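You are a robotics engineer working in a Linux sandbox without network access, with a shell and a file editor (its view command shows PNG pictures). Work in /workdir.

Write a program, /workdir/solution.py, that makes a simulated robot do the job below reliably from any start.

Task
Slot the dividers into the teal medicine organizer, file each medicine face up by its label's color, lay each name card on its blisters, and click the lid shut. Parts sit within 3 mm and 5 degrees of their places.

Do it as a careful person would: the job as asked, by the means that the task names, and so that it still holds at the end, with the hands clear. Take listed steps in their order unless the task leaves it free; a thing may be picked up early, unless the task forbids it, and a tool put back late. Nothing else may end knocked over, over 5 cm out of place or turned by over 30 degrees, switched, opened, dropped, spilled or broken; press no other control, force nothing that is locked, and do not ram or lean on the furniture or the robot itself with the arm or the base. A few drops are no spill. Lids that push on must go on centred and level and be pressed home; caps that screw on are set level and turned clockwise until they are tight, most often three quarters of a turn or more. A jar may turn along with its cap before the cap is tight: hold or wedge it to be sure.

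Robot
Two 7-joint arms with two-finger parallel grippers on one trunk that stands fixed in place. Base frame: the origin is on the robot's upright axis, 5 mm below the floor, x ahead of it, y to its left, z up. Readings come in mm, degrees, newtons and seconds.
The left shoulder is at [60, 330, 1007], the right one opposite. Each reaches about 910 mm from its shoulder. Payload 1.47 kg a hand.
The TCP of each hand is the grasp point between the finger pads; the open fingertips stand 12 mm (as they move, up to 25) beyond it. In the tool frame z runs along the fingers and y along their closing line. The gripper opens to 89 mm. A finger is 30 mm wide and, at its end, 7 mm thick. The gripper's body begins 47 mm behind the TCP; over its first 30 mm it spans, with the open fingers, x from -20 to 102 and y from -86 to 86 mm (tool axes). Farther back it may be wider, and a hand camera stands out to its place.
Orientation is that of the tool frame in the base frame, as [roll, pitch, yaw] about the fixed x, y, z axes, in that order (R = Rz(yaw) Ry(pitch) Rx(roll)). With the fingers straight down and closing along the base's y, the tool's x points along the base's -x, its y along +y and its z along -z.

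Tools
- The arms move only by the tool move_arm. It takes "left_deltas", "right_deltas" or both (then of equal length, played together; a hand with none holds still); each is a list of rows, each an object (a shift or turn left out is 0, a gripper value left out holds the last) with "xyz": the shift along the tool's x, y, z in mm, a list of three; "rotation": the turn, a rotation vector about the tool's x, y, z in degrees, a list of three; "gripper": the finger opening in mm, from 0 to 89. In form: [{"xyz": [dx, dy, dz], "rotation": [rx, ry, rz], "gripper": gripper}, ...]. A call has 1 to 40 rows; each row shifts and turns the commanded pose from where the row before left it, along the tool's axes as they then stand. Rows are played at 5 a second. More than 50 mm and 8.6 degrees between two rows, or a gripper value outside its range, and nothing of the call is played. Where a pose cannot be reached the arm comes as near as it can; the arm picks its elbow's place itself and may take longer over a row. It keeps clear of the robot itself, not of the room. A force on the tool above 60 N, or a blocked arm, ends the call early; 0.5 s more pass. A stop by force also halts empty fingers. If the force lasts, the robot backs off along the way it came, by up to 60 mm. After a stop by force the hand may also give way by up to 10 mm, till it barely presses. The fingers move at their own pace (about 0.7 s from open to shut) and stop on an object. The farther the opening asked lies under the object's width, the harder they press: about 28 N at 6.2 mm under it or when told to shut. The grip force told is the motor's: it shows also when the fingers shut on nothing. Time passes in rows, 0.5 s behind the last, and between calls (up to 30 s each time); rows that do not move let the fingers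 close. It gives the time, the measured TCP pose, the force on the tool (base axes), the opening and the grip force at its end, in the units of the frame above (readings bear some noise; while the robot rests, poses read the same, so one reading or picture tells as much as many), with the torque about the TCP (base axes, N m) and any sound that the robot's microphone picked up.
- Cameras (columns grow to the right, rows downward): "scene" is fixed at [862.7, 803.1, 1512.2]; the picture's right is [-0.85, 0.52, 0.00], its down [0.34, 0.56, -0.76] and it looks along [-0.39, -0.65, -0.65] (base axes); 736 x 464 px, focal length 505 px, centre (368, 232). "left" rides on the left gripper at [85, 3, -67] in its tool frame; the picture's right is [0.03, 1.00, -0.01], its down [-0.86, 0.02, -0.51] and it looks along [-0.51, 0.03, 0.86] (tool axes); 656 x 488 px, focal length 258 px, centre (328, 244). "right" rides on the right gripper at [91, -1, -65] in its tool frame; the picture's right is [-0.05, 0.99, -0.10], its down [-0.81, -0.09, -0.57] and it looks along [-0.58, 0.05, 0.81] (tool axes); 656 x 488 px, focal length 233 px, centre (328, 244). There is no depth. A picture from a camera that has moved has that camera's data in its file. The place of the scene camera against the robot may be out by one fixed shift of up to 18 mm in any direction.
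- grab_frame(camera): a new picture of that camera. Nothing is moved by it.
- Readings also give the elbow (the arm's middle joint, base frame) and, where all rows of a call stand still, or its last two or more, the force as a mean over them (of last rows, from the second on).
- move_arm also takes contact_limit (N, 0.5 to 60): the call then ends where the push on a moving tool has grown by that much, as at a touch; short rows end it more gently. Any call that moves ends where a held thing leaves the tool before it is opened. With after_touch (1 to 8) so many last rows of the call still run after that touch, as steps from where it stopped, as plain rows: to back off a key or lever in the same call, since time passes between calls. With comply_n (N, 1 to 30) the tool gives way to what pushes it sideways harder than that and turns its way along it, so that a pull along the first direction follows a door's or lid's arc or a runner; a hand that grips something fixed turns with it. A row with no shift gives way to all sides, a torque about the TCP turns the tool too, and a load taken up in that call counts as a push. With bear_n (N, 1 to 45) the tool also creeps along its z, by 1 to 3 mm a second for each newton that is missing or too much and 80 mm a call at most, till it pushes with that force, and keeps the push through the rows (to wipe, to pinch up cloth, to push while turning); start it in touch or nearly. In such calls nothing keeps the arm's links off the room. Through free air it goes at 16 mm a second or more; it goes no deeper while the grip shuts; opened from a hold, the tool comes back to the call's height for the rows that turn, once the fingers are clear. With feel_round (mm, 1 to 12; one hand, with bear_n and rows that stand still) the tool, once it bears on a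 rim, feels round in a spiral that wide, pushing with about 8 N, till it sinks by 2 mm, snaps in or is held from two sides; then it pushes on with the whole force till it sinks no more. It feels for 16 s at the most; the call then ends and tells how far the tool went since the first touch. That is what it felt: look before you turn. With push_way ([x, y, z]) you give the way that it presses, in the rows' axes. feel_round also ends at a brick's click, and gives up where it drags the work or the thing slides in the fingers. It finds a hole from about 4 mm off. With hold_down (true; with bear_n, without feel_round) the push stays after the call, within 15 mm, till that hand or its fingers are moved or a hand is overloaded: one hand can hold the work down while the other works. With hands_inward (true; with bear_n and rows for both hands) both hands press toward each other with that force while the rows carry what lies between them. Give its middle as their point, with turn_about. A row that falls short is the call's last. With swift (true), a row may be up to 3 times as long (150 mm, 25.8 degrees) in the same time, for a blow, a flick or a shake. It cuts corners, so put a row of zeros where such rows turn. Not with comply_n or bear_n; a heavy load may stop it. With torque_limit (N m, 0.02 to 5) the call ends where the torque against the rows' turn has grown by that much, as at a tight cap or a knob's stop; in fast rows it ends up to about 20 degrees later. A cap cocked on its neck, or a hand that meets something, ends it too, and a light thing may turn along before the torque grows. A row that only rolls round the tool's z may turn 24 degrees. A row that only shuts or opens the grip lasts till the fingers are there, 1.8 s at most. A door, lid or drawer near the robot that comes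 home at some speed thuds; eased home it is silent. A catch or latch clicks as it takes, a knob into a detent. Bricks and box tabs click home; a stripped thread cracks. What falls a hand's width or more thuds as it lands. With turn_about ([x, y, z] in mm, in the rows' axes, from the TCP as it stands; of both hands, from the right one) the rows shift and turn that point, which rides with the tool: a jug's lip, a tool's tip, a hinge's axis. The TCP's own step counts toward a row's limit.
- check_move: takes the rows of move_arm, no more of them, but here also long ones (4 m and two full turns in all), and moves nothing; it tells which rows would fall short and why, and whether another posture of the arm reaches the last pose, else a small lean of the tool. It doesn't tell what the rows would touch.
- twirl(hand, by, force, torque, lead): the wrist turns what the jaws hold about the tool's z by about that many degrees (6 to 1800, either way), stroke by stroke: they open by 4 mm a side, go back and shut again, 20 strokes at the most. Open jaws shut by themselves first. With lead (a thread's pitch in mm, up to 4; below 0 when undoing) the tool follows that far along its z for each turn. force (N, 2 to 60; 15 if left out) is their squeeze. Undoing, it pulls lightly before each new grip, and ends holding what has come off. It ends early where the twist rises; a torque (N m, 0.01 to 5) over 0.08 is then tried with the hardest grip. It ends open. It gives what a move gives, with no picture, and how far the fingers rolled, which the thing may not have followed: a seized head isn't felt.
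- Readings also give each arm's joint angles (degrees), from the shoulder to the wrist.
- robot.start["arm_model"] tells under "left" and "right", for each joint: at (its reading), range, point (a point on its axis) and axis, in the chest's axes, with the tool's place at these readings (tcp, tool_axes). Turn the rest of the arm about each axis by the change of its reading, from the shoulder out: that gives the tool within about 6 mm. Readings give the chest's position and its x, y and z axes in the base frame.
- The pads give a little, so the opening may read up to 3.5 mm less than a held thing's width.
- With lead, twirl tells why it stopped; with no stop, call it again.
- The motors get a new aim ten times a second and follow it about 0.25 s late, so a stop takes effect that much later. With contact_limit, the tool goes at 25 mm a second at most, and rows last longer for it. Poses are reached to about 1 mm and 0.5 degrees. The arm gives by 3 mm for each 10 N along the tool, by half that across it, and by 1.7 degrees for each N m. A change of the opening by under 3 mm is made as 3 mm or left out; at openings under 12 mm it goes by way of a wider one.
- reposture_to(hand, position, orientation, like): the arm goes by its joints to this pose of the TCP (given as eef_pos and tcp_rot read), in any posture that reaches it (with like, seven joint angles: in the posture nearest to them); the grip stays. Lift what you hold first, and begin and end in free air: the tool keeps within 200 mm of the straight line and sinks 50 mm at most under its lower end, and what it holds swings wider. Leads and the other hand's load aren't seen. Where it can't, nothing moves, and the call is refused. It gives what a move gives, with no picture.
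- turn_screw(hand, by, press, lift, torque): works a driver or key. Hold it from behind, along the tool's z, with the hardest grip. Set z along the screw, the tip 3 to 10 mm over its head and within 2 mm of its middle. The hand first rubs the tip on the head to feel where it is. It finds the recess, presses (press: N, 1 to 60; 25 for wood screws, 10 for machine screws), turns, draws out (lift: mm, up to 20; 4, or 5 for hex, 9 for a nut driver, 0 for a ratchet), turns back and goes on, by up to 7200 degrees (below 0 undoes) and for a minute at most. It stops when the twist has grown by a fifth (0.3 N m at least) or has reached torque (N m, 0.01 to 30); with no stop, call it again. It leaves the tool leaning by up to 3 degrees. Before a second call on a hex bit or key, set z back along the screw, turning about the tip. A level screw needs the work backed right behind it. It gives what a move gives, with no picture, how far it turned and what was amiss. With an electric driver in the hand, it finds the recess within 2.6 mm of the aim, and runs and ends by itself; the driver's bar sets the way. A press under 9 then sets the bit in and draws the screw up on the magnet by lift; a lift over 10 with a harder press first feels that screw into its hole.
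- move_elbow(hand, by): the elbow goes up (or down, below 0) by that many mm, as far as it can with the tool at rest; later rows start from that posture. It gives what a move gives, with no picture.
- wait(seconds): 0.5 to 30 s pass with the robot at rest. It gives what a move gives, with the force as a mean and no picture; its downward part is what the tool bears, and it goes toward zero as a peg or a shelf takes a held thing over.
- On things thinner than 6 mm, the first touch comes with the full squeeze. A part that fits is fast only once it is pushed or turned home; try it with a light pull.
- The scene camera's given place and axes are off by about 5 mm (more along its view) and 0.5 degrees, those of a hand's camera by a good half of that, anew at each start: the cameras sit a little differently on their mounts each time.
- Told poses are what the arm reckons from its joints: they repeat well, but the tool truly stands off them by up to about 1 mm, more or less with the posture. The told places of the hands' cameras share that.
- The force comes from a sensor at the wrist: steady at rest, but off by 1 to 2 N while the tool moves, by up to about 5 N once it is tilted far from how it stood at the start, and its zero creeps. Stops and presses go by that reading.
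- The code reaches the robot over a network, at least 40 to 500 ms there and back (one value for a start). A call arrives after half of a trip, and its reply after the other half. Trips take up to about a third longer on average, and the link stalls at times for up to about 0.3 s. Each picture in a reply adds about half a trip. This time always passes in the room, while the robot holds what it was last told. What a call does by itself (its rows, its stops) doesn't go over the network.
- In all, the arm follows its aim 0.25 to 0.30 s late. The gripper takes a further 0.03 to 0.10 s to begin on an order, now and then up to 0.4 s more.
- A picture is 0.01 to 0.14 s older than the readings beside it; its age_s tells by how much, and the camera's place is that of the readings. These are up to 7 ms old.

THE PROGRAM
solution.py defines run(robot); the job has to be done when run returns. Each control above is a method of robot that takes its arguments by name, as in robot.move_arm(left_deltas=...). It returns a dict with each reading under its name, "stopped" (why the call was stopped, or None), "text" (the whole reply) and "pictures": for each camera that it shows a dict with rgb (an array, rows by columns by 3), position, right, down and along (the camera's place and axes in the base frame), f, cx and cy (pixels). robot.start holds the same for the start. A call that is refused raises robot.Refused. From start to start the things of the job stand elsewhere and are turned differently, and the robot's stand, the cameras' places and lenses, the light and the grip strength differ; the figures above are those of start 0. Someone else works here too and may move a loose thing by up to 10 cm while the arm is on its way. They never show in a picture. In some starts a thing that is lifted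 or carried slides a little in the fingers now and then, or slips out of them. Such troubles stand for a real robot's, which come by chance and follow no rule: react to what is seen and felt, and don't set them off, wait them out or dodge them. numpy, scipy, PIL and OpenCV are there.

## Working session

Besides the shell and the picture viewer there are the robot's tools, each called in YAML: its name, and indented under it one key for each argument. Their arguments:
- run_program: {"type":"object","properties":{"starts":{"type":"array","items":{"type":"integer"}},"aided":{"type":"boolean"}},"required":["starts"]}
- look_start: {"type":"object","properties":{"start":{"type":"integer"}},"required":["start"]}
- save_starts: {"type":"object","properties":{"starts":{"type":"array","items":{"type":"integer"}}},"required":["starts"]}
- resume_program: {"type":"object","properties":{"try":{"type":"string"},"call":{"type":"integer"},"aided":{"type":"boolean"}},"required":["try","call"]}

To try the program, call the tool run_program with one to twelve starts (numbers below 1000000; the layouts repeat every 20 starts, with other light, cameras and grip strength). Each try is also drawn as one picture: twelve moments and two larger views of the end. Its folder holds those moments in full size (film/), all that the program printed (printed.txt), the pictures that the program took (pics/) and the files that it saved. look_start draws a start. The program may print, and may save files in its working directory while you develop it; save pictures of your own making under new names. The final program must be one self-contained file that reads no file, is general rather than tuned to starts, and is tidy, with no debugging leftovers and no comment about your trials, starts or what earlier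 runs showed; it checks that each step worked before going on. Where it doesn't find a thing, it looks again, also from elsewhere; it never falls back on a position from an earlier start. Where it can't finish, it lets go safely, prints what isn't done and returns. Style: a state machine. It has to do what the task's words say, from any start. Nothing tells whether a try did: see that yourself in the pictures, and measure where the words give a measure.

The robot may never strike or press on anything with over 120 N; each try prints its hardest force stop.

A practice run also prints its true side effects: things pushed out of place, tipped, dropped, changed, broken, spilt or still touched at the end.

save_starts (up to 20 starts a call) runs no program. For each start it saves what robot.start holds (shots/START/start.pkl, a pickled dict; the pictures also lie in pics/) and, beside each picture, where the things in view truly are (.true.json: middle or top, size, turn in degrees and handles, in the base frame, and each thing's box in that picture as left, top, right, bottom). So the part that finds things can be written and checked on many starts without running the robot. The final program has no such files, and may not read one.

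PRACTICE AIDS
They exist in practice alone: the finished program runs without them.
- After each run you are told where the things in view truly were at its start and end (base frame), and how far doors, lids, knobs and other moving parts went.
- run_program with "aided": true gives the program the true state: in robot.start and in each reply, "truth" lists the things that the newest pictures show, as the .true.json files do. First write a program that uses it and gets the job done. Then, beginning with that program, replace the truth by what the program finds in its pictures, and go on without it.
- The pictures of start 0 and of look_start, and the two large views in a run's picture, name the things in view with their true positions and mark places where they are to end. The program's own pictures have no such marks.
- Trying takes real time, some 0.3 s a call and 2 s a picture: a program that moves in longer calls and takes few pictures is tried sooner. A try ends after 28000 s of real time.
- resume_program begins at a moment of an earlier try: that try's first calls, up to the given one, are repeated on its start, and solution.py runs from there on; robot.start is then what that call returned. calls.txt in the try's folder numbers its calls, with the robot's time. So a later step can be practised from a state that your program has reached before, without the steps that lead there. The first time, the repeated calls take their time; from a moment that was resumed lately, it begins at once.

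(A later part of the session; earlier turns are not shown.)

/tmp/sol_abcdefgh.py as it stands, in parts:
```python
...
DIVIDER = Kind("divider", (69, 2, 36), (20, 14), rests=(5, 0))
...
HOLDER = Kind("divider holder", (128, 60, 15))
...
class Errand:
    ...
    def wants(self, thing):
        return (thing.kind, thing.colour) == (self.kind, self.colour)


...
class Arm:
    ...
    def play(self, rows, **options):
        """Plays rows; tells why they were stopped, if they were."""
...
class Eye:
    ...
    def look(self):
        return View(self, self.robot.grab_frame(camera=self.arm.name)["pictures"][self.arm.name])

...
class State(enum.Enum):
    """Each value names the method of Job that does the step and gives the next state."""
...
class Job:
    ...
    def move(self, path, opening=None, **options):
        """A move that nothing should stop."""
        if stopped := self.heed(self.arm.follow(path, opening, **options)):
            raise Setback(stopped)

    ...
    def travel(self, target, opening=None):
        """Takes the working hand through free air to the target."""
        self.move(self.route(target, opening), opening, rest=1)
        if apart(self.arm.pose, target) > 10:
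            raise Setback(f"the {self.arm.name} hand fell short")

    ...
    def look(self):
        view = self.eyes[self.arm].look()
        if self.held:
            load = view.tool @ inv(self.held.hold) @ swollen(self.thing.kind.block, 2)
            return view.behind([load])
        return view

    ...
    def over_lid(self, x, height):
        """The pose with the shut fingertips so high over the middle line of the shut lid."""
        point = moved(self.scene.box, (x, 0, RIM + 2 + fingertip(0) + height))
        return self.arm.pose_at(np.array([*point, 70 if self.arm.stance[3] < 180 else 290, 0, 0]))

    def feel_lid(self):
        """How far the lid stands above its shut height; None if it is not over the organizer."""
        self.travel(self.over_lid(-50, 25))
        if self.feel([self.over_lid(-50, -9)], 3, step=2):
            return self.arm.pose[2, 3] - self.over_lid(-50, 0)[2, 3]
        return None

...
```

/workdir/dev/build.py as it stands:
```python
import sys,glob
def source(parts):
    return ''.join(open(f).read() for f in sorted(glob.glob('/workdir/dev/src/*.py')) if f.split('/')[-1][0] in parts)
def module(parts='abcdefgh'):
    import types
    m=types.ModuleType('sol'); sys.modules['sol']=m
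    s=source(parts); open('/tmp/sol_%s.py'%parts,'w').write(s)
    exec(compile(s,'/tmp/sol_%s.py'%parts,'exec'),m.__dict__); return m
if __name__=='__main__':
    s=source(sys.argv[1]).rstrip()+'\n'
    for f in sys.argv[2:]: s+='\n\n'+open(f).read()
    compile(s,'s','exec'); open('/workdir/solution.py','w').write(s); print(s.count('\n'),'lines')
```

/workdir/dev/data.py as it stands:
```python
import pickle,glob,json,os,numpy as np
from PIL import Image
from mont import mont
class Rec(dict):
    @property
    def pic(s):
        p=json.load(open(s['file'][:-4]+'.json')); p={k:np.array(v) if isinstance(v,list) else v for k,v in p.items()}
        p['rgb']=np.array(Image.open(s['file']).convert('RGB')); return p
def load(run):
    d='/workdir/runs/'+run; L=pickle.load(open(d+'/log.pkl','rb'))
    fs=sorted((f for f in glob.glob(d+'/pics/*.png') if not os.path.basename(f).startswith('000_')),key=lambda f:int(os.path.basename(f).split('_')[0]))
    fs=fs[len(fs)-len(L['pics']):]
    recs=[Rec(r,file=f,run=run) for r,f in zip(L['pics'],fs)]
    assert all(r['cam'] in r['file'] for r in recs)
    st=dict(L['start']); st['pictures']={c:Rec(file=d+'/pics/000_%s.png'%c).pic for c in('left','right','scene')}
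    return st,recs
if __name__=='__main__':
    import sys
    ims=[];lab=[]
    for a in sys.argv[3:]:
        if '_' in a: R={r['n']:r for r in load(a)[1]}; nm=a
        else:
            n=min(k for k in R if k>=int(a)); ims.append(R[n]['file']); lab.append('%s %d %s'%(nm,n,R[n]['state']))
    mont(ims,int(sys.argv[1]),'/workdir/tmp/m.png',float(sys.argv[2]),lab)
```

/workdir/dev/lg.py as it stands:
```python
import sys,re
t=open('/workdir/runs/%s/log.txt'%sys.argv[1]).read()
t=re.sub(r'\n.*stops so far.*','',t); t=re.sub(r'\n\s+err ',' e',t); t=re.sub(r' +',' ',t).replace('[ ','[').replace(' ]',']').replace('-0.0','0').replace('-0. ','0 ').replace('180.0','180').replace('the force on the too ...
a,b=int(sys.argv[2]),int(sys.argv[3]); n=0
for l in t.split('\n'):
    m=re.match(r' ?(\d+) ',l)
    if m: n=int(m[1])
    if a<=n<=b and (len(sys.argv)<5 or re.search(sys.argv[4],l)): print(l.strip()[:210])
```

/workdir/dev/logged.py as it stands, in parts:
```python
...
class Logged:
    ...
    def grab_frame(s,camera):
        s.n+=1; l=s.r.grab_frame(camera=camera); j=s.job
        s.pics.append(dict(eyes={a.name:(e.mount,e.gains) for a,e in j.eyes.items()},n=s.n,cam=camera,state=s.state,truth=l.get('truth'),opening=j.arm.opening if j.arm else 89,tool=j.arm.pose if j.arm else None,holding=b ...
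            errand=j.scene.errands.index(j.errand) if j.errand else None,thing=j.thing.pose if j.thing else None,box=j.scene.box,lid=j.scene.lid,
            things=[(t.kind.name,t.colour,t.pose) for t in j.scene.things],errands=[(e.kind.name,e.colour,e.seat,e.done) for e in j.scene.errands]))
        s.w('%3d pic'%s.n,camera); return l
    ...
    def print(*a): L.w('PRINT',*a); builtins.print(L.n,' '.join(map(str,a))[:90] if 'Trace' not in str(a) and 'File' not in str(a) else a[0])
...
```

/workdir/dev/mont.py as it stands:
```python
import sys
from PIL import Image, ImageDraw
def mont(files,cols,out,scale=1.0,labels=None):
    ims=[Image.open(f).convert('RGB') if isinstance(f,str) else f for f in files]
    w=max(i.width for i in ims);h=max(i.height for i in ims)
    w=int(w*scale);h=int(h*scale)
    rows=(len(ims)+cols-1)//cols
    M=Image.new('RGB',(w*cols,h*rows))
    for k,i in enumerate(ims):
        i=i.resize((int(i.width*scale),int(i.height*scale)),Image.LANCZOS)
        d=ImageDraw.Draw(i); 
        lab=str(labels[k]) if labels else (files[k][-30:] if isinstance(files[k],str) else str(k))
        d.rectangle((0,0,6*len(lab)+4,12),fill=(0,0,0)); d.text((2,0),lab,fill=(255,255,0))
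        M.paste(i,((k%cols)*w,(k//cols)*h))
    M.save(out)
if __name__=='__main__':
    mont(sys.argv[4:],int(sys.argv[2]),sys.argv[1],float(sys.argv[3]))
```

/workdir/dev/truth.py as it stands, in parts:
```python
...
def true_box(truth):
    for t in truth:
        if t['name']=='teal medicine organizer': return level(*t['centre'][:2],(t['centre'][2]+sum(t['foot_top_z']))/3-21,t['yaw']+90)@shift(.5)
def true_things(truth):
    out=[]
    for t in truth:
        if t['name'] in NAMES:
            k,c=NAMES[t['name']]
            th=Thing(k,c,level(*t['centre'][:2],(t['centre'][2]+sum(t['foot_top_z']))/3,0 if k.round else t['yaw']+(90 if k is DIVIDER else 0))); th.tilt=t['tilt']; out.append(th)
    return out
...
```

resume_program:
  try: "012_start103"
  call: 64
  aided: true

```text
start 103: the program ran to its end; ended at 290 s after 117 calls; force stops 0; side effects: none; picture: runs/014_start103/film.png
truly, at the start (base frame, mm): teal medicine organizer middle [493.0, 166.0, 837.0], turned -80.0 degrees; white divider middle [440.0, -35.0, 839.0], turned 88.0 degrees; white divider middle [439.0, -67.0, 839.0], turned 88.0 degrees; white divider middle [437.0, -99.0, 839.0], turned 88.0 degrees; white divider middle [436.0, -130.0, 839.0], turned 88.0 degrees; cold and cough carton middle [569.0, 515.0, 828.0], turned -24.0 degrees; antacid tub middle [399.0, 364.0, 832.0], turned 107.0 degrees; lip gel pot middle [486.0, 353.0, 828.0], turned 97.0 degrees; blue blister bundle middle [354.0, 464.0, 827.0], turned 91.0 degrees; cramp relief card middle [605.0, -210.0, 831.0], turned -62.0 degrees; green blister bundle middle [413.0, 502.0, 827.0], turned 74.0 degrees; gas relief card middle [524.0, -59.0, 831.0], turned -62.0 degrees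; pink blister bundle middle [443.0, 419.0, 827.0], turned 22.0 degrees; allergy relief card middle [564.0, -134.0, 831.0], turned -62.0 degrees; teal medicine organizer lid middle [612.0, 188.0, 928.0], turned to 122.0 degrees (shut 0.0, open 122.0); divider holder middle [438.0, -83.0, 824.0], turned -92.0 degrees
truly, at the end (base frame, mm): teal medicine organizer middle [496.0, 166.0, 837.0], turned -82.0 degrees; white divider middle [458.0, 168.0, 821.0], turned -174.0 degrees; white divider middle [439.0, -67.0, 839.0], turned 88.0 degrees; white divider middle [437.0, -99.0, 839.0], turned 88.0 degrees; white divider middle [436.0, -130.0, 839.0], turned 88.0 degrees; cold and cough carton middle [569.0, 515.0, 828.0], turned -24.0 degrees; antacid tub middle [399.0, 364.0, 832.0], turned 107.0 degrees; lip gel pot middle [486.0, 353.0, 828.0], turned 97.0 degrees; blue blister bundle middle [354.0, 464.0, 827.0], turned 91.0 degrees; cramp relief card middle [605.0, -210.0, 831.0], turned -62.0 degrees; green blister bundle middle [413.0, 502.0, 827.0], turned 74.0 degrees; gas relief card middle [524.0, -59.0, 831.0], turned -62.0 degrees; pink blister bundle middle [443.0, 419.0, 827.0], turned 22.0 degrees; allergy relief card middle [564.0, -134.0, 831.0], turned -62.0 degrees; teal medicine organizer lid middle [615.0, 184.0, 928.0], turned to 122.0 degrees (shut 0.0, open 122.0); tumbler middle [674.0, 224.0, 860.0], turned -84.0 degrees
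truly, parts that move: teal medicine organizer lid turns from 0 (shut) to 122 (open) degrees: 122 at the start, 122 to 122 on the way, 122 at the end; scale tare button slides from 0 (shut) to 2 (open) mm: -0 at the start, -0 to -0 on the way, -0 at the end
15 (0, 0, 0.5, 2) gap -3.1 dz 0.2 up 0.0 36.0 16.3 0.2 | 36.0 16.7
31 (0, 0, 0.5, 1) gap -0.9 dz 0.1 up 0.6 35.5 2.5 -0.1 | 35.5 1.6
45 (22, 0, 0.5, 2) gap -10.2 dz -37.2 up 0.0 33.6 0.1 0.3 | 33.6 0.0
59 (22, 0, 1.0, 2) gap -10.0 dz -37.4 up 1.1 33.6 0.0 -0.1 | 33.6 0.0
74 (0, 0, 0, 2) gap -1.2 dz 0.5 up 0.2 35.5 17.1 0.2 | 35.5 17.3
87 (0, 15, 0.5, 2) gap -7.0 dz -11.2 up 1.2 33.6 0.0 0.2 | 33.6 0.1
101 (10, 30, 0.5, 2) gap -9.4 dz -43.2 up -0.1 33.6 0.1 0.2 | 33.6 0.2
115 (-22, 0, 0.3, 2) gap -8.8 dz -36.5 up 0.0 33.6 0.1 0.2 | 33.6 0.2
115 Not done: white divider, white divider, white divider, white divider, red carton, purple t
```

```bash
cd /workdir; python3 dev/lg.py 012_start304 174 191 | cut -c1-150 | grep -v "pic "; echo; python3 dev/lg.py 012_start302 228 244 | cut -c1-165| grep -v "pic "; echo;  python3 dev/lg.py 012_start301 94 108 | cut -c1-165| grep -v "pic "; python3 dev/lg.py 012_start118 72 79 | cut -c1-165;  python3 - <<'EOF'
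import pickle
L=pickle.load(open('/workdir/runs/012_start118/log.pkl','rb'))
for p in L['pics']:
    if 40<p['n']<82: print(p['n'],p['state'],[ (t['centre'],t['yaw'],t['tilt']) for t in p['truth'] if t['name']=='white divider' and t['centre'][2]<831])
EOF
```

```text
BOX 0.81 295 moved 0.2 E [0.1 0.8 -0.5] 0.3
CHK blister bundle 0.88 58 off 1.0 0.6 E [-1.4 0.6 -0.6] -0.3
-- approach red carton cost 52 lean 15
175 309.9 l n27 516.8 244.1 950.0 | 179.9 15.0 86.6 | F 0.0 -0.2 0.4 | g 50.0 o 49.5 0.0 el 1300 j2 -0 j3 -38 tw 262 e[0.6 -0.7 0.1] [-0.2 0. -0.2]
177 311.4 l n3 567.4 240.1 925.1 | 179.9 15.0 86.5 | F -0.1 -0.2 0.5 | g 50.0 o 49.5 0.0 el 1282 j2 14 j3 -41 tw 254 e[-0.2 0. 0.2] [-0.1 0. -0.1]
FIT carton 0.65 183 off 124.1 2.0 E [0.8 -0.2 -0.5] 0.3
-- grasp
179 314.8 l n12 565.9 225.0 873.1 | 179.9 14.9 86.1 | F 0.6 -0.2 0.4 | g o 49.5 0.0 el 1271 j2 19 j3 -38 tw 251 cont=4 e[0.2 -0.9 -0.5] [-0.1 0.1 0.2]
180 316.1 l n3 567.2 222.2 864.9 | 179.9 14.9 86.1 | F 0.2 -0.3 0.6 | g o 49.5 0.1 el 1269 j2 20 j3 -38 tw 250 cont=3 e[-0.3 0.6 0.1] [-0.1 0.1 0.2]
181 317.7 l n3 567.4 222.2 865.1 | -179.6 15.0 86.3 | F 0.1 -0.1 0.3 | g 35.5 31.4 o 31.7 0.1 el 1268 j2 20 j3 -38 tw 250
182 319.0 l n3 567.4 222.3 865.1 | -179.6 15.0 86.3 | F 0.5 -0.1 0.4 | g 35.2 31.2 o 31.7 0.1 el 1268 j2 20 j3 -38 tw 250
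183 320.3 l n3 567.4 222.2 865.1 | -179.6 15.0 86.3 | F 0.3 -0.2 0.2 | g 35.0 31.1 o 30.8 0.0 el 1268 j2 20 j3 -38 tw 250
184 321.5 l n3 567.4 222.3 865.1 | -179.6 15.0 86.3 | F 0.2 -0.2 0.1 | g 34.9 30.9 o 30.8 0.0 el 1268 j2 20 j3 -38 tw 250
185 323.1 l n3 567.4 222.3 865.1 | -179.6 15.0 86.3 | F 0.2 -0.2 0.3 | g 34.7 30.7 o 30.8 0.1 el 1268 j2 20 j3 -38 tw 250
186 324.5 l n3 567.4 222.3 865.1 | -179.6 15.0 86.3 | F 0.0 -0.2 0.4 | g 34.5 30.5 o 30.8 0.2 el 1268 j2 20 j3 -38 tw 250
187 325.8 l n3 567.4 222.3 865.1 | -179.6 15.0 86.3 | F 0.3 -0.4 0.4 | g 34.2 30.3 o 30.4 0.1 el 1268 j2 20 j3 -38 tw 250
188 327.2 l n3 567.4 222.3 865.1 | -179.6 15.0 86.3 | F 0.0 -0.1 0.3 | g 34.1 30.1 o 30.4 0.2 el 1268 j2 20 j3 -38 tw 250
189 328.5 l n3 567.4 222.2 865.1 | -179.6 15.0 86.3 | F 0.1 -0.2 0.5 | g 33.9 29.9 o 29.3 0.1 el 1268 j2 20 j3 -38 tw 250
190 329.8 l n3 567.4 222.3 865.1 | -179.6 15.0 86.3 | F 0.2 -0.2 0.4 | g 33.7 29.7 o 29.3 0.1 el 1268 j2 20 j3 -38 tw 250
191 331.1 l n2 567.4 222.3 865.1 | -179.6 15.0 86.3 | F 0.0 -0.3 0.4 | g 50.0 o 50.4 0.0 el 1268 j2 20 j3 -38 tw 250
PRINT grasp: the fingers missed the red carton
-- let_go

228 371.6 r n6 551.1 -35.5 928.1 | 179.9 30.1 -90.6 | F 0.0 0.0 -0.5 | g 50.0 o 49.6 0.0 el 1262 j2 24 j3 -57 tw 258 e[0.4 -0.1 0.6] [0. -0.1 0.2]
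230 373.0 r n3 600.4 -35.3 903.8 | 179.9 30.1 -90.2 | F -0.1 0.6 -0.3 | g 50.0 o 49.6 0.0 el 1226 j2 36 j3 -52 tw 255 e[-0.3 0.7 0.3] [-0.2 -0.1 -0.1]
FIT name card 0.98 137 off 193.2 6.5 E [2.3 0.3 0.4] -0.6
-- grasp
232 376.0 r n11 601.8 -10.7 857.1 | 179.9 30.1 -90.6 | F -0.1 0.3 -0.2 | g o 49.6 0.1 el 1206 j2 41 j3 -48 tw 254 cont=4 e[-0.3 -0.8 0.3] [-0.1 -0.1 -0.]
233 377.1 r n2 600.9 -7.2 850.3 | -179.7 29.9 -90.8 | F 0.1 0.6 -0.4 | g o 49.6 0.2 el 1204 j2 41 j3 -47 tw 254 cont=3 e[0.1 0.2 -0.] [0.4 0.1 0.1]
234 378.5 r n3 601.2 -7.4 850.5 | -179.7 29.9 -90.8 | F 0.3 0.1 -0.6 | g 41.5 37.5 o 38.0 1.1 el 1204 j2 41 j3 -48 tw 254
235 379.7 r n3 601.2 -7.4 850.5 | -179.7 29.9 -90.8 | F 0.3 0.1 -0.5 | g 41.2 37.2 o 38.0 2.1 el 1204 j2 41 j3 -48 tw 254
236 381.1 r n4 599.6 -38.3 903.3 | -179.7 29.9 -90.8 | F 0.1 0.3 -1.0 | g o 38.0 2.3 el 1228 j2 35 j3 -53 tw 255 e[0.5 0.8 0.8] [0 0 0.]
-- carry
237 383.8 r n7 443.9 100.3 925.0 | 179.8 30.1 -84.0 | F 0.0 0.1 -0.4 | g o 38.0 2.7 el 1271 j2 20 j3 -53 tw 268 e[0 -0.8 -1.5] [-0.3 -0.1 -0.1]
BOX 0.94 164 moved 1.1 E [0.4 0.1 -0.8] -0.4
-- place
239 385.8 r n2 441.9 101.4 911.1 | 179.9 30.2 -84.5 | F -0.4 0.0 -0.5 | g o 38.0 2.5 el 1267 j2 22 j3 -53 tw 266 e[-0.6 0.1 0.6] [-0.1 -0.2 0.1]
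240 388.5 r n11 441.9 100.3 862.4 | -179.6 29.9 -84.2 | F 0.1 -0.1 -0.5 | g o 38.0 2.0 el 1253 j2 27 j3 -48 tw 260 cont=4 e[-0.3 0.2 -1.1] [0.3 0.1 -0.2]
242 389.7 r n2 441.9 100.3 862.3 | -179.6 29.9 -84.2 | F -0.1 -0.1 -0.6 | g 41.0 o 40.8 0.0 el 1253 j2 27 j3 -48 tw 260
243 391.2 r n5 441.4 100.2 923.8 | -179.6 29.9 -84.2 | F 0.0 0.0 -0.2 | g o 40.8 0.0 el 1271 j2 20 j3 -55 tw 268 e[0.3 0.5 0.4] [0 0. -0.]
-- check
BOX 0.94 171 moved 0.4 E [0.6 -0.2 -0.7] -0.4
CHK name card 1.00 53 off 2.5 0.0 E [0.2 0.3 -0.5] -0.3
PRINT check: the green name card is off its place
PRINT choose: no green name card is seen where a hand can take it
-- search

95 210.4 l n3 446.5 296.1 928.6 | -180 -0.2 -126.3 | F -0.1 0.3 0.2 | g 56.0 o 56.0 0.1 el 1304 j2 -13 j3 7 tw 57 e[-0.3 0. -0.5] [0 0.2 0.2]
FIT tub 0.63 114 off 202.7 0.0 E [0.2 1.2 -1.6] 0.0
-- grasp
97 214.4 l n12 445.9 297.7 873.2 | 179.9 0.0 -125.9 | F -0.1 0.3 0.3 | g o 56.0 0.1 el 1304 j2 -8 j3 7 tw 58 cont=4 e[-0.2 0.5 0.8] [-0.1 0. -0.2]
98 215.9 l n2 446.2 297.3 866.2 | 179.9 0.0 -126.4 | F -0.1 0.3 0.2 | g o 56.0 0.2 el 1304 j2 -7 j3 7 tw 58 cont=3 e[0 0.1 -0.2] [-0.1 0 0.3]
99 222.0 l n2 446.4 297.4 866.4 | -180 0.1 -126.3 | F 0.0 0.3 0.4 | g 36.0 o 37.6 2.8 el 1304 j2 -7 j3 7 tw 58
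100 223.8 l n4 446.5 297.0 929.3 | -180 0.1 -126.3 | F 0.0 -0.2 -0.5 | g o 37.6 3.3 el 1304 j2 -13 j3 7 tw 57 e[0.2 -0.3 -0.9] [0 0 -0.]
-- carry
101 226.1 l n6 572.5 138.6 931.3 | 179.9 -0.1 -134.3 | F 0.0 0.2 -0.2 | g o 37.6 3.2 el 1272 j2 17 j3 15 tw 69 e[0.3 0 1.1] [-0.1 0.1 -0.2]
BOX 0.99 380 moved 2.5 E [0.4 1.2 -0.4] 0.6
-- place
103 228.0 l n2 574.0 141.2 921.3 | 179.9 -0.1 -134.3 | F 0.0 0.1 -0.2 | g o 37.6 3.6 el 1271 j2 18 j3 15 tw 69 e[-0.4 0.2 0.2] [-0.1 0.1 -0.1]
104 231.2 l n11 574.1 140.7 871.6 | -179.6 0.0 -134.8 | F 0.0 0.0 -0.1 | g o 37.6 3.4 el 1263 j2 21 j3 14 tw 70 cont=4 e[-0.1 -0.2 -0.1] [0.4 0. 0.4]
106 233.2 l n2 574.2 140.7 872.1 | -179.6 0.1 -134.8 | F 0.1 0.1 0.1 | g 41.0 o 41.6 0.1 el 1263 j2 21 j3 14 tw 70
107 235.3 l n5 573.7 140.9 934.3 | -179.6 0.1 -134.8 | F 0.1 0.0 0.1 | g o 41.6 0.0 el 1274 j2 16 j3 15 tw 69 e[0.2 0.5 -0.2] [0 0. 0.]
-- check
BOX 0.91 393 moved 0.3 E [0.2 1.4 -0.4] 0.6
CHK tub 0.76 68 off 2.5 0.0 E [-0.9 0.2 -0.4] 0
PRINT check: the purple tub is off its place
-- approach purple tub cost 25 lean 0
72 166.6 r n2 513.3 75.0 854.7 | -179.9 0.4 -5.0 | F -0.5 -0.1 0.2 | g 14.0 o 14.0 0.0 el 1222 j2 34 j3 -15 tw 220
73 168.5 r n5 513.0 74.9 917.0 | -179.9 0.4 -5.0 | F -0.1 -0.2 0.4 | g o 14.0 0.1 el 1235 j2 30 j3 -16 tw 222 e[-0.3 0.1 -0.3] [0 0. -0.]
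-- check
74 pic right
BOX 1.00 419 moved 0.8 E [-0.5 0.6 -0.9] -0.6
CHK divider 1.00 66 off 0.4 0.7 E [0.8 -0.7 -0.9] -0.3
-- approach white divider cost 10 lean 0
75 171.4 r n7 383.3 -135.4 944.7 | 180 -0.2 10.8 | F -0.2 0.1 0.1 | g 20.0 o 19.9 0.0 el 1301 j2 -18 j3 -21 tw 206 e[0 -0.5 -0.3] [0. 0.2 -0.1]
76 pic right
77 173.3 r n3 437.1 -177.3 919.5 | 179.9 -0.1 10.8 | F -0.2 -0.1 0.3 | g 20.0 o 19.9 0.0 el 1304 j2 -10 j3 -27 tw 196 e[0.1 0.6 -0.1] [-0.1 0.1 -0.1]
78 pic right
FIT divider None
PRINT approach: the white divider is not where it was
-- search
79 178.6 r n19 545.1 4.7 959.7 | -179.7 0.0 134.5 | F -0.3 0.1 0.2 | g 89.0 o 88.5 0.1 el 1252 j2 25 j3 -16 tw 76 e[-0.3 0.4 0.4] [0.3 0. 0.1]
42 check [([437.0, -177.0, 829.0], 101.0, 0)]
44 approach [([437.0, -177.0, 829.0], 101.0, 0)]
46 approach [([437.0, -177.0, 829.0], 101.0, 0)]
52 carry [([438.0, -148.0, 812.0], 86.0, 90)]
55 place [([438.0, -148.0, 812.0], 86.0, 90)]
58 check [([438.0, -148.0, 812.0], 86.0, 90)]
60 approach [([438.0, -148.0, 812.0], 86.0, 90)]
62 approach [([438.0, -148.0, 812.0], 86.0, 90)]
68 carry [([438.0, -148.0, 812.0], 86.0, 90)]
71 place [([438.0, -148.0, 812.0], 86.0, 90)]
74 check [([438.0, -148.0, 812.0], 86.0, 90)]
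76 approach [([438.0, -148.0, 812.0], 86.0, 90)]
78 approach [([438.0, -148.0, 812.0], 86.0, 90)]
80 search [([438.0, -148.0, 812.0], 86.0, 90)]
```

```bash
cd /workdir && python3 dev/lg.py 012_start118 43 52 | cut -c1-135| grep -v "pic "; python3 - <<'EOF'
import pickle
L=pickle.load(open('/workdir/runs/012_start304/log.pkl','rb'))
for p in L['pics']:
    if 177<p['n']<200: print(p['n'],p['state'],[ (t['centre'],t['yaw'],t['tilt']) for t in p['truth'] if 'carton' in t['name']])
EOF
cat > dev/x_press.py <<'EOF'
class Job(Job):
    def rep(s,tag):
        T=s.robot.r.grab_frame(camera='scene')['truth']; B=true_box(T); o=[]
        for t in true_things(T):
            if t.kind not in(DIVIDER,HOLDER):
                e=[e for e in s.scene.errands if e.wants(t)][0]; d=(inv(B)@t.pose-e.seat)[:2,3]; o.append('%s %.0f,%.0f'%(t.kind.name[:2]+t.colour[0],*d))
        print(tag,B[:2,3].round(),*sorted(o))
    def latch(s):
        sc,arm=s.scene,s.arm; sc.lid=3
        s.travel(s.over_lid(-60,80),0); s.rep('before'); sc.box=true_box(s.robot.r.grab_frame(camera='scene')['truth'])
        gape=s.feel_lid(); s.move([s.over_lid(x,gape+3) for x in(-50,-64)],step=10); print(gape); s.rep('felt')
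        for i in range(20):
            st=arm.play([{'xyz':[0,0,.5]}]*3); r=arm.reply
            if 'click' in r['text'] or st or r[arm.name+'_force'][2]>50: break
        s.rep('click')
        arm.play([{'xyz':[0,0,-.5]}]*30); s.rep('eased')
        s.move([s.over_lid(-64,20)],step=5); print(s.feel_lid()); s.move([s.over_lid(-50,30),s.over_lid(-60,80)],rest=1); s.rep('end'); s.look()
        return State.END
EOF
python3 dev/resume.py 012_start304 294 LATCH dev/x_press.py
```

```text
43 114.1 r n25 400.5 -248.4 944.5 | 179.9 0.5 6.3 | F -0.2 -0.1 0.3 | g 20.0 o 19.9 0.1 el 1295 j2 -23 j3 -24 tw 196 e[1.7 0.8 -1.1] [-
45 116.1 r n3 449.4 -292.7 919.0 | -179.9 -0.3 6.0 | F -0.4 0.2 0.4 | g 20.0 o 19.9 0.0 el 1302 j2 -14 j3 -31 tw 186 e[0.6 0. -0.6] [0.
FIT divider 0.97 151 off 316.5 9.8 E [0.3 -0.4 -0.6] 0.2
-- grasp
47 120.0 r n12 448.1 -292.8 864.0 | 179.7 0.1 5.5 | F -0.2 -0.2 0.4 | g o 19.9 0.1 el 1303 j2 -7 j3 -32 tw 185 cont=4 e[-0.6 0.1 0.5] [
48 121.3 r n2 448.9 -292.0 856.5 | -179.6 0.0 5.0 | F -0.2 0.3 0.5 | g o 19.9 0.1 el 1303 j2 -6 j3 -32 tw 184 cont=3 e[0.3 -0.6 -0.] [0
49 123.0 r n2 448.8 -292.0 856.5 | -179.5 0.0 5.0 | F -0.2 0.4 0.6 | g 0.0 o 2.0 24.3 el 1303 j2 -6 j3 -32 tw 184
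50 124.7 r n4 448.2 -292.6 918.5 | -179.6 0.0 5.0 | F -0.1 -0.3 0.4 | g o 2.0 23.9 el 1302 j2 -14 j3 -33 tw 187 e[-0.7 0. -0.] [-0.1 0.
-- carry
51 130.5 r n25 582.6 -5.0 917.0 | -179.8 0.0 175.3 | F -0.2 -0.3 0.2 | g o 2.0 24.6 el 1230 j2 31 j3 -12 tw 33 e[-0.6 0.7 0.5] [0.2 0. 
BOX 0.97 615 moved 0.6 E [0.4 0.2 -1.] -0.7
-- place
178 approach [([566.0, 210.0, 838.0], -94.0, 0)]
194 search [([569.0, 263.0, 838.0], -91.0, 0)]
196 search [([569.0, 263.0, 838.0], -91.0, 0)]
198 search [([569.0, 263.0, 838.0], -91.0, 0)]
1941 lines
```

resume_program:
  try: "012_start304"
  call: 294
  aided: true

```text
start 304: the program ran to its end; ended at 576 s after 40 calls; force stops 1, the hardest at 60 N; side effects: none; picture: runs/015_start304/film.png
truly, at the start (base frame, mm): teal medicine organizer middle [419.0, 71.0, 847.0], turned -91.0 degrees; white divider middle [368.0, -128.0, 844.0], turned 93.0 degrees; white divider middle [352.0, -179.0, 849.0], turned 96.0 degrees; white divider middle [356.0, -211.0, 849.0], turned 96.0 degrees; white divider middle [359.0, -243.0, 849.0], turned 96.0 degrees; cold and cough carton middle [566.0, 210.0, 838.0], turned -94.0 degrees; antacid tub middle [505.0, 416.0, 842.0], turned 99.0 degrees; lip gel pot middle [382.0, 253.0, 838.0], turned -84.0 degrees; blue blister bundle middle [437.0, 320.0, 837.0], turned 35.0 degrees; cramp relief card middle [446.0, -271.0, 841.0], turned -101.0 degrees; green blister bundle middle [533.0, 302.0, 837.0], turned -11.0 degrees; gas relief card middle [478.0, -104.0, 841.0], turned -101.0 degrees; pink blister bundle middle [443.0, 237.0, 837.0], turned -144.0 degrees; allergy relief card middle [462.0, -188.0, 841.0], turned -101.0 degrees; teal medicine organizer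 lid middle [539.0, 68.0, 938.0], turned to 122.0 degrees (shut 0.0, open 122.0); divider holder middle [354.0, -195.0, 834.0], turned -84.0 degrees
truly, at the end (base frame, mm): teal medicine organizer middle [420.0, 76.0, 847.0], turned -92.0 degrees; white divider middle [383.0, 39.0, 848.0], turned 88.0 degrees; white divider middle [385.0, 114.0, 848.0], turned 89.0 degrees; white divider middle [457.0, 37.0, 848.0], turned -92.0 degrees; white divider middle [459.0, 112.0, 848.0], turned -92.0 degrees; cold and cough carton middle [459.0, 150.0, 842.0], turned -91.0 degrees; antacid tub middle [458.0, 75.0, 846.0], turned 89.0 degrees; lip gel pot middle [455.0, -1.0, 843.0], turned -66.0 degrees; blue blister bundle middle [387.0, 152.0, 841.0], turned 88.0 degrees; cramp relief card middle [387.0, 151.0, 852.0], turned -92.0 degrees; green blister bundle middle [385.0, 77.0, 841.0], turned -92.0 degrees; gas relief card middle [385.0, 78.0, 852.0], turned -92.0 degrees; pink blister bundle middle [382.0, 2.0, 841.0], turned -92.0 degrees; allergy relief card middle [382.0, 2.0, 852.0], turned -91.0 degrees; teal medicine organizer lid middle [416.0, 76.0, 870.0], turned to -0.0 degrees (shut 0.0, open 122.0); tumbler middle [617.0, 128.0, 871.0], turned -44.0 degrees
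truly, parts that move: teal medicine organizer lid turns from 0 (shut) to 122 (open) degrees: 122 at the start, -0 to 122 on the way, -0 at the end; scale tare button slides from 0 (shut) to 2 (open) mm: -0 at the start, -0 to -0 on the way, -0 at the end; next name key slides from 0 (shut) to 2 (open) mm: -0 at the start, -0 to -0 on the way, -0 at the end; printer power key slides from 0 (shut) to 2 (open) mm: -0 at the start, -0 to -0 on the way, -0 at the end; left drawer slides from 0 (shut) to 340 (open) mm: 0 at the start, 0 to 0 on the way, 0 at the end; thermometer key slides from 0 (shut) to 1 (open) mm: -0 at the start, -0 to -0 on the way, -0 at the end
1 before [418.  73.] blb 2,-0 blg 1,0 blp 1,2 car 0,0 nab 2,-1 nag 1,1 nap 1,1 poy 0,-1 tup 
5 7.899999999999977
5 felt [418.  73.] blb 2,-0 blg 1,0 blp 1,2 car 0,0 nab 2,-1 nag 1,1 nap 1,1 poy 0,-1 tup 1,
25 click [420.  76.] blb 1,-1 blg 1,-0 blp 1,0 car -1,-0 nab 1,-2 nag 1,1 nap 1,0 poy 0,-0 tu
26 eased [420.  76.] blb 1,-1 blg 1,-0 blp 1,0 car -1,-0 nab 1,-2 nag 1,1 nap 1,0 poy 0,-0 tu
30 1.1000000000000227
31 end [420.  76.] blb 1,-1 blg 1,-0 blp 1,0 car -1,-0 nab 1,-2 nag 1,1 nap 1,0 poy 0,-0 tup 
32 Not done: lid
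```

```bash
cd /workdir && python3 dev/lg.py 015_start304 5 27 | cut -c1-175 | sed 's/| g.*tw [0-9]*//'; ls runs/015_start304/pics | tail -4; python3 - <<'EOF'
import sys,glob; sys.path.insert(0,'/workdir/dev')
from mont import mont
import data
R={r['n']:r for r in data.load('012_start118')[1]}
R4={r['n']:r for r in data.load('012_start304')[1]}
mont([R[44]['file'],R[46]['file'],R4[296]['file'],R4[309]['file']],2,'/workdir/tmp/m.png',1,['118 44','118 46','304 296','304 309'])
EOF
```

```text
5 533.6 r n3 355.0 74.2 905.8 | -180 -0.3 163.6 | F -0.2 0.8 -0.3  e[-0.4 0.2 0.1] [0 0.3 0.3]
PRINT 7.899999999999977
PRINT felt [418. 73.] blb 2,-0 blg 1,0 blp 1,2 car 0,0 nab 2,-1 nag 1,1 nap 1,1 poy 0,-1 tup 1,-0
6 535.1 r n3 354.1 73.7 904.3 | -180 -0.3 163.6 | F -0.1 0.7 -0.3 
7 536.4 r n3 354.3 74.1 903.4 | -180 -0.3 163.6 | F -0.3 0.4 1.2 
8 537.7 r n3 354.4 74.3 903.0 | 179.9 -0.4 163.6 | F -0.7 -0.2 3.5 
9 539.0 r n3 354.6 74.4 902.9 | 179.9 -0.4 163.6 | F -1.0 -0.9 5.4 
10 540.2 r n3 354.6 74.9 902.7 | 179.8 -0.5 163.6 | F -2.1 -0.9 8.2 
11 541.5 r n3 354.7 74.9 902.5 | 179.7 -0.5 163.7 | F -2.5 -1.6 9.9 
12 542.8 r n3 354.7 75.0 902.4 | 179.6 -0.4 163.6 | F -1.5 -1.9 11.2 
13 544.0 r n3 354.9 75.1 902.3 | 179.6 -0.5 163.6 | F -2.5 -3.3 14.5 
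14 545.3 r n3 355.0 75.2 902.1 | 179.6 -0.5 163.7 | F -2.9 -4.1 16.2 
15 546.6 r n3 355.1 75.5 901.9 | 179.6 -0.6 163.7 | F -3.2 -4.8 17.9 
16 547.8 r n3 355.5 75.9 901.4 | 179.5 -0.6 163.7 | F -3.7 -5.2 19.3 
17 549.1 r n3 355.7 76.1 901.0 | 179.4 -0.7 163.8 | F -4.7 -5.5 22.5 
18 550.4 r n3 355.7 76.3 900.8 | 179.4 -0.7 163.8 | F -5.1 -6.1 24.2 
19 551.7 r n3 355.9 76.7 900.6 | 179.3 -0.7 163.8 | F -5.1 -6.5 25.7 
20 553.0 r n3 356.1 76.7 900.6 | 179.2 -0.7 163.8 | F -5.7 -6.4 28.7 
21 554.2 r n3 356.0 76.8 900.5 | 179.1 -0.6 163.8 | F -5.0 -6.6 30.0 
22 555.5 r n3 356.2 77.0 900.3 | 179.1 -0.6 163.8 | F -5.4 -7.1 31.7 
23 556.7 r n3 356.3 77.2 900.1 | 179.1 -0.6 163.7 | F -6.0 -8.0 33.5 
24 558.0 r n3 356.4 77.5 899.9 | 179.1 -0.6 163.8 | F -7.0 -9.5 37.0 
25 559.4 r n3 356.3 77.8 896.3 | 179.2 0.0 163.6 | F -0.5 0.1 1.6  STOP row 3 (right hand): the force on the tool passed its limit at 
TEXT heard: click
PRINT click [420. 76.] blb 1,-1 blg 1,-0 blp 1,0 car -1,-0 nab 1,-2 nag 1,1 nap 1,0 poy 0,-0 tup 1,0
26 566.3 r n30 356.9 78.0 910.7 | 179.2 0.1 163.6 | F -0.2 0.8 -0.6 
PRINT eased [420. 76.] blb 1,-1 blg 1,-0 blp 1,0 car -1,-0 nab 1,-2 nag 1,1 nap 1,0 poy 0,-0 tup 1,0
27 567.6 r n2 353.7 73.7 914.7 | -179.9 -0.2 164.1 | F -0.4 0.8 -0.7  e[0.7 -0.6 0.3] [0.1 0.2 -0.2]
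373_scene.json
373_scene.png
374_right.json
374_right.png
```

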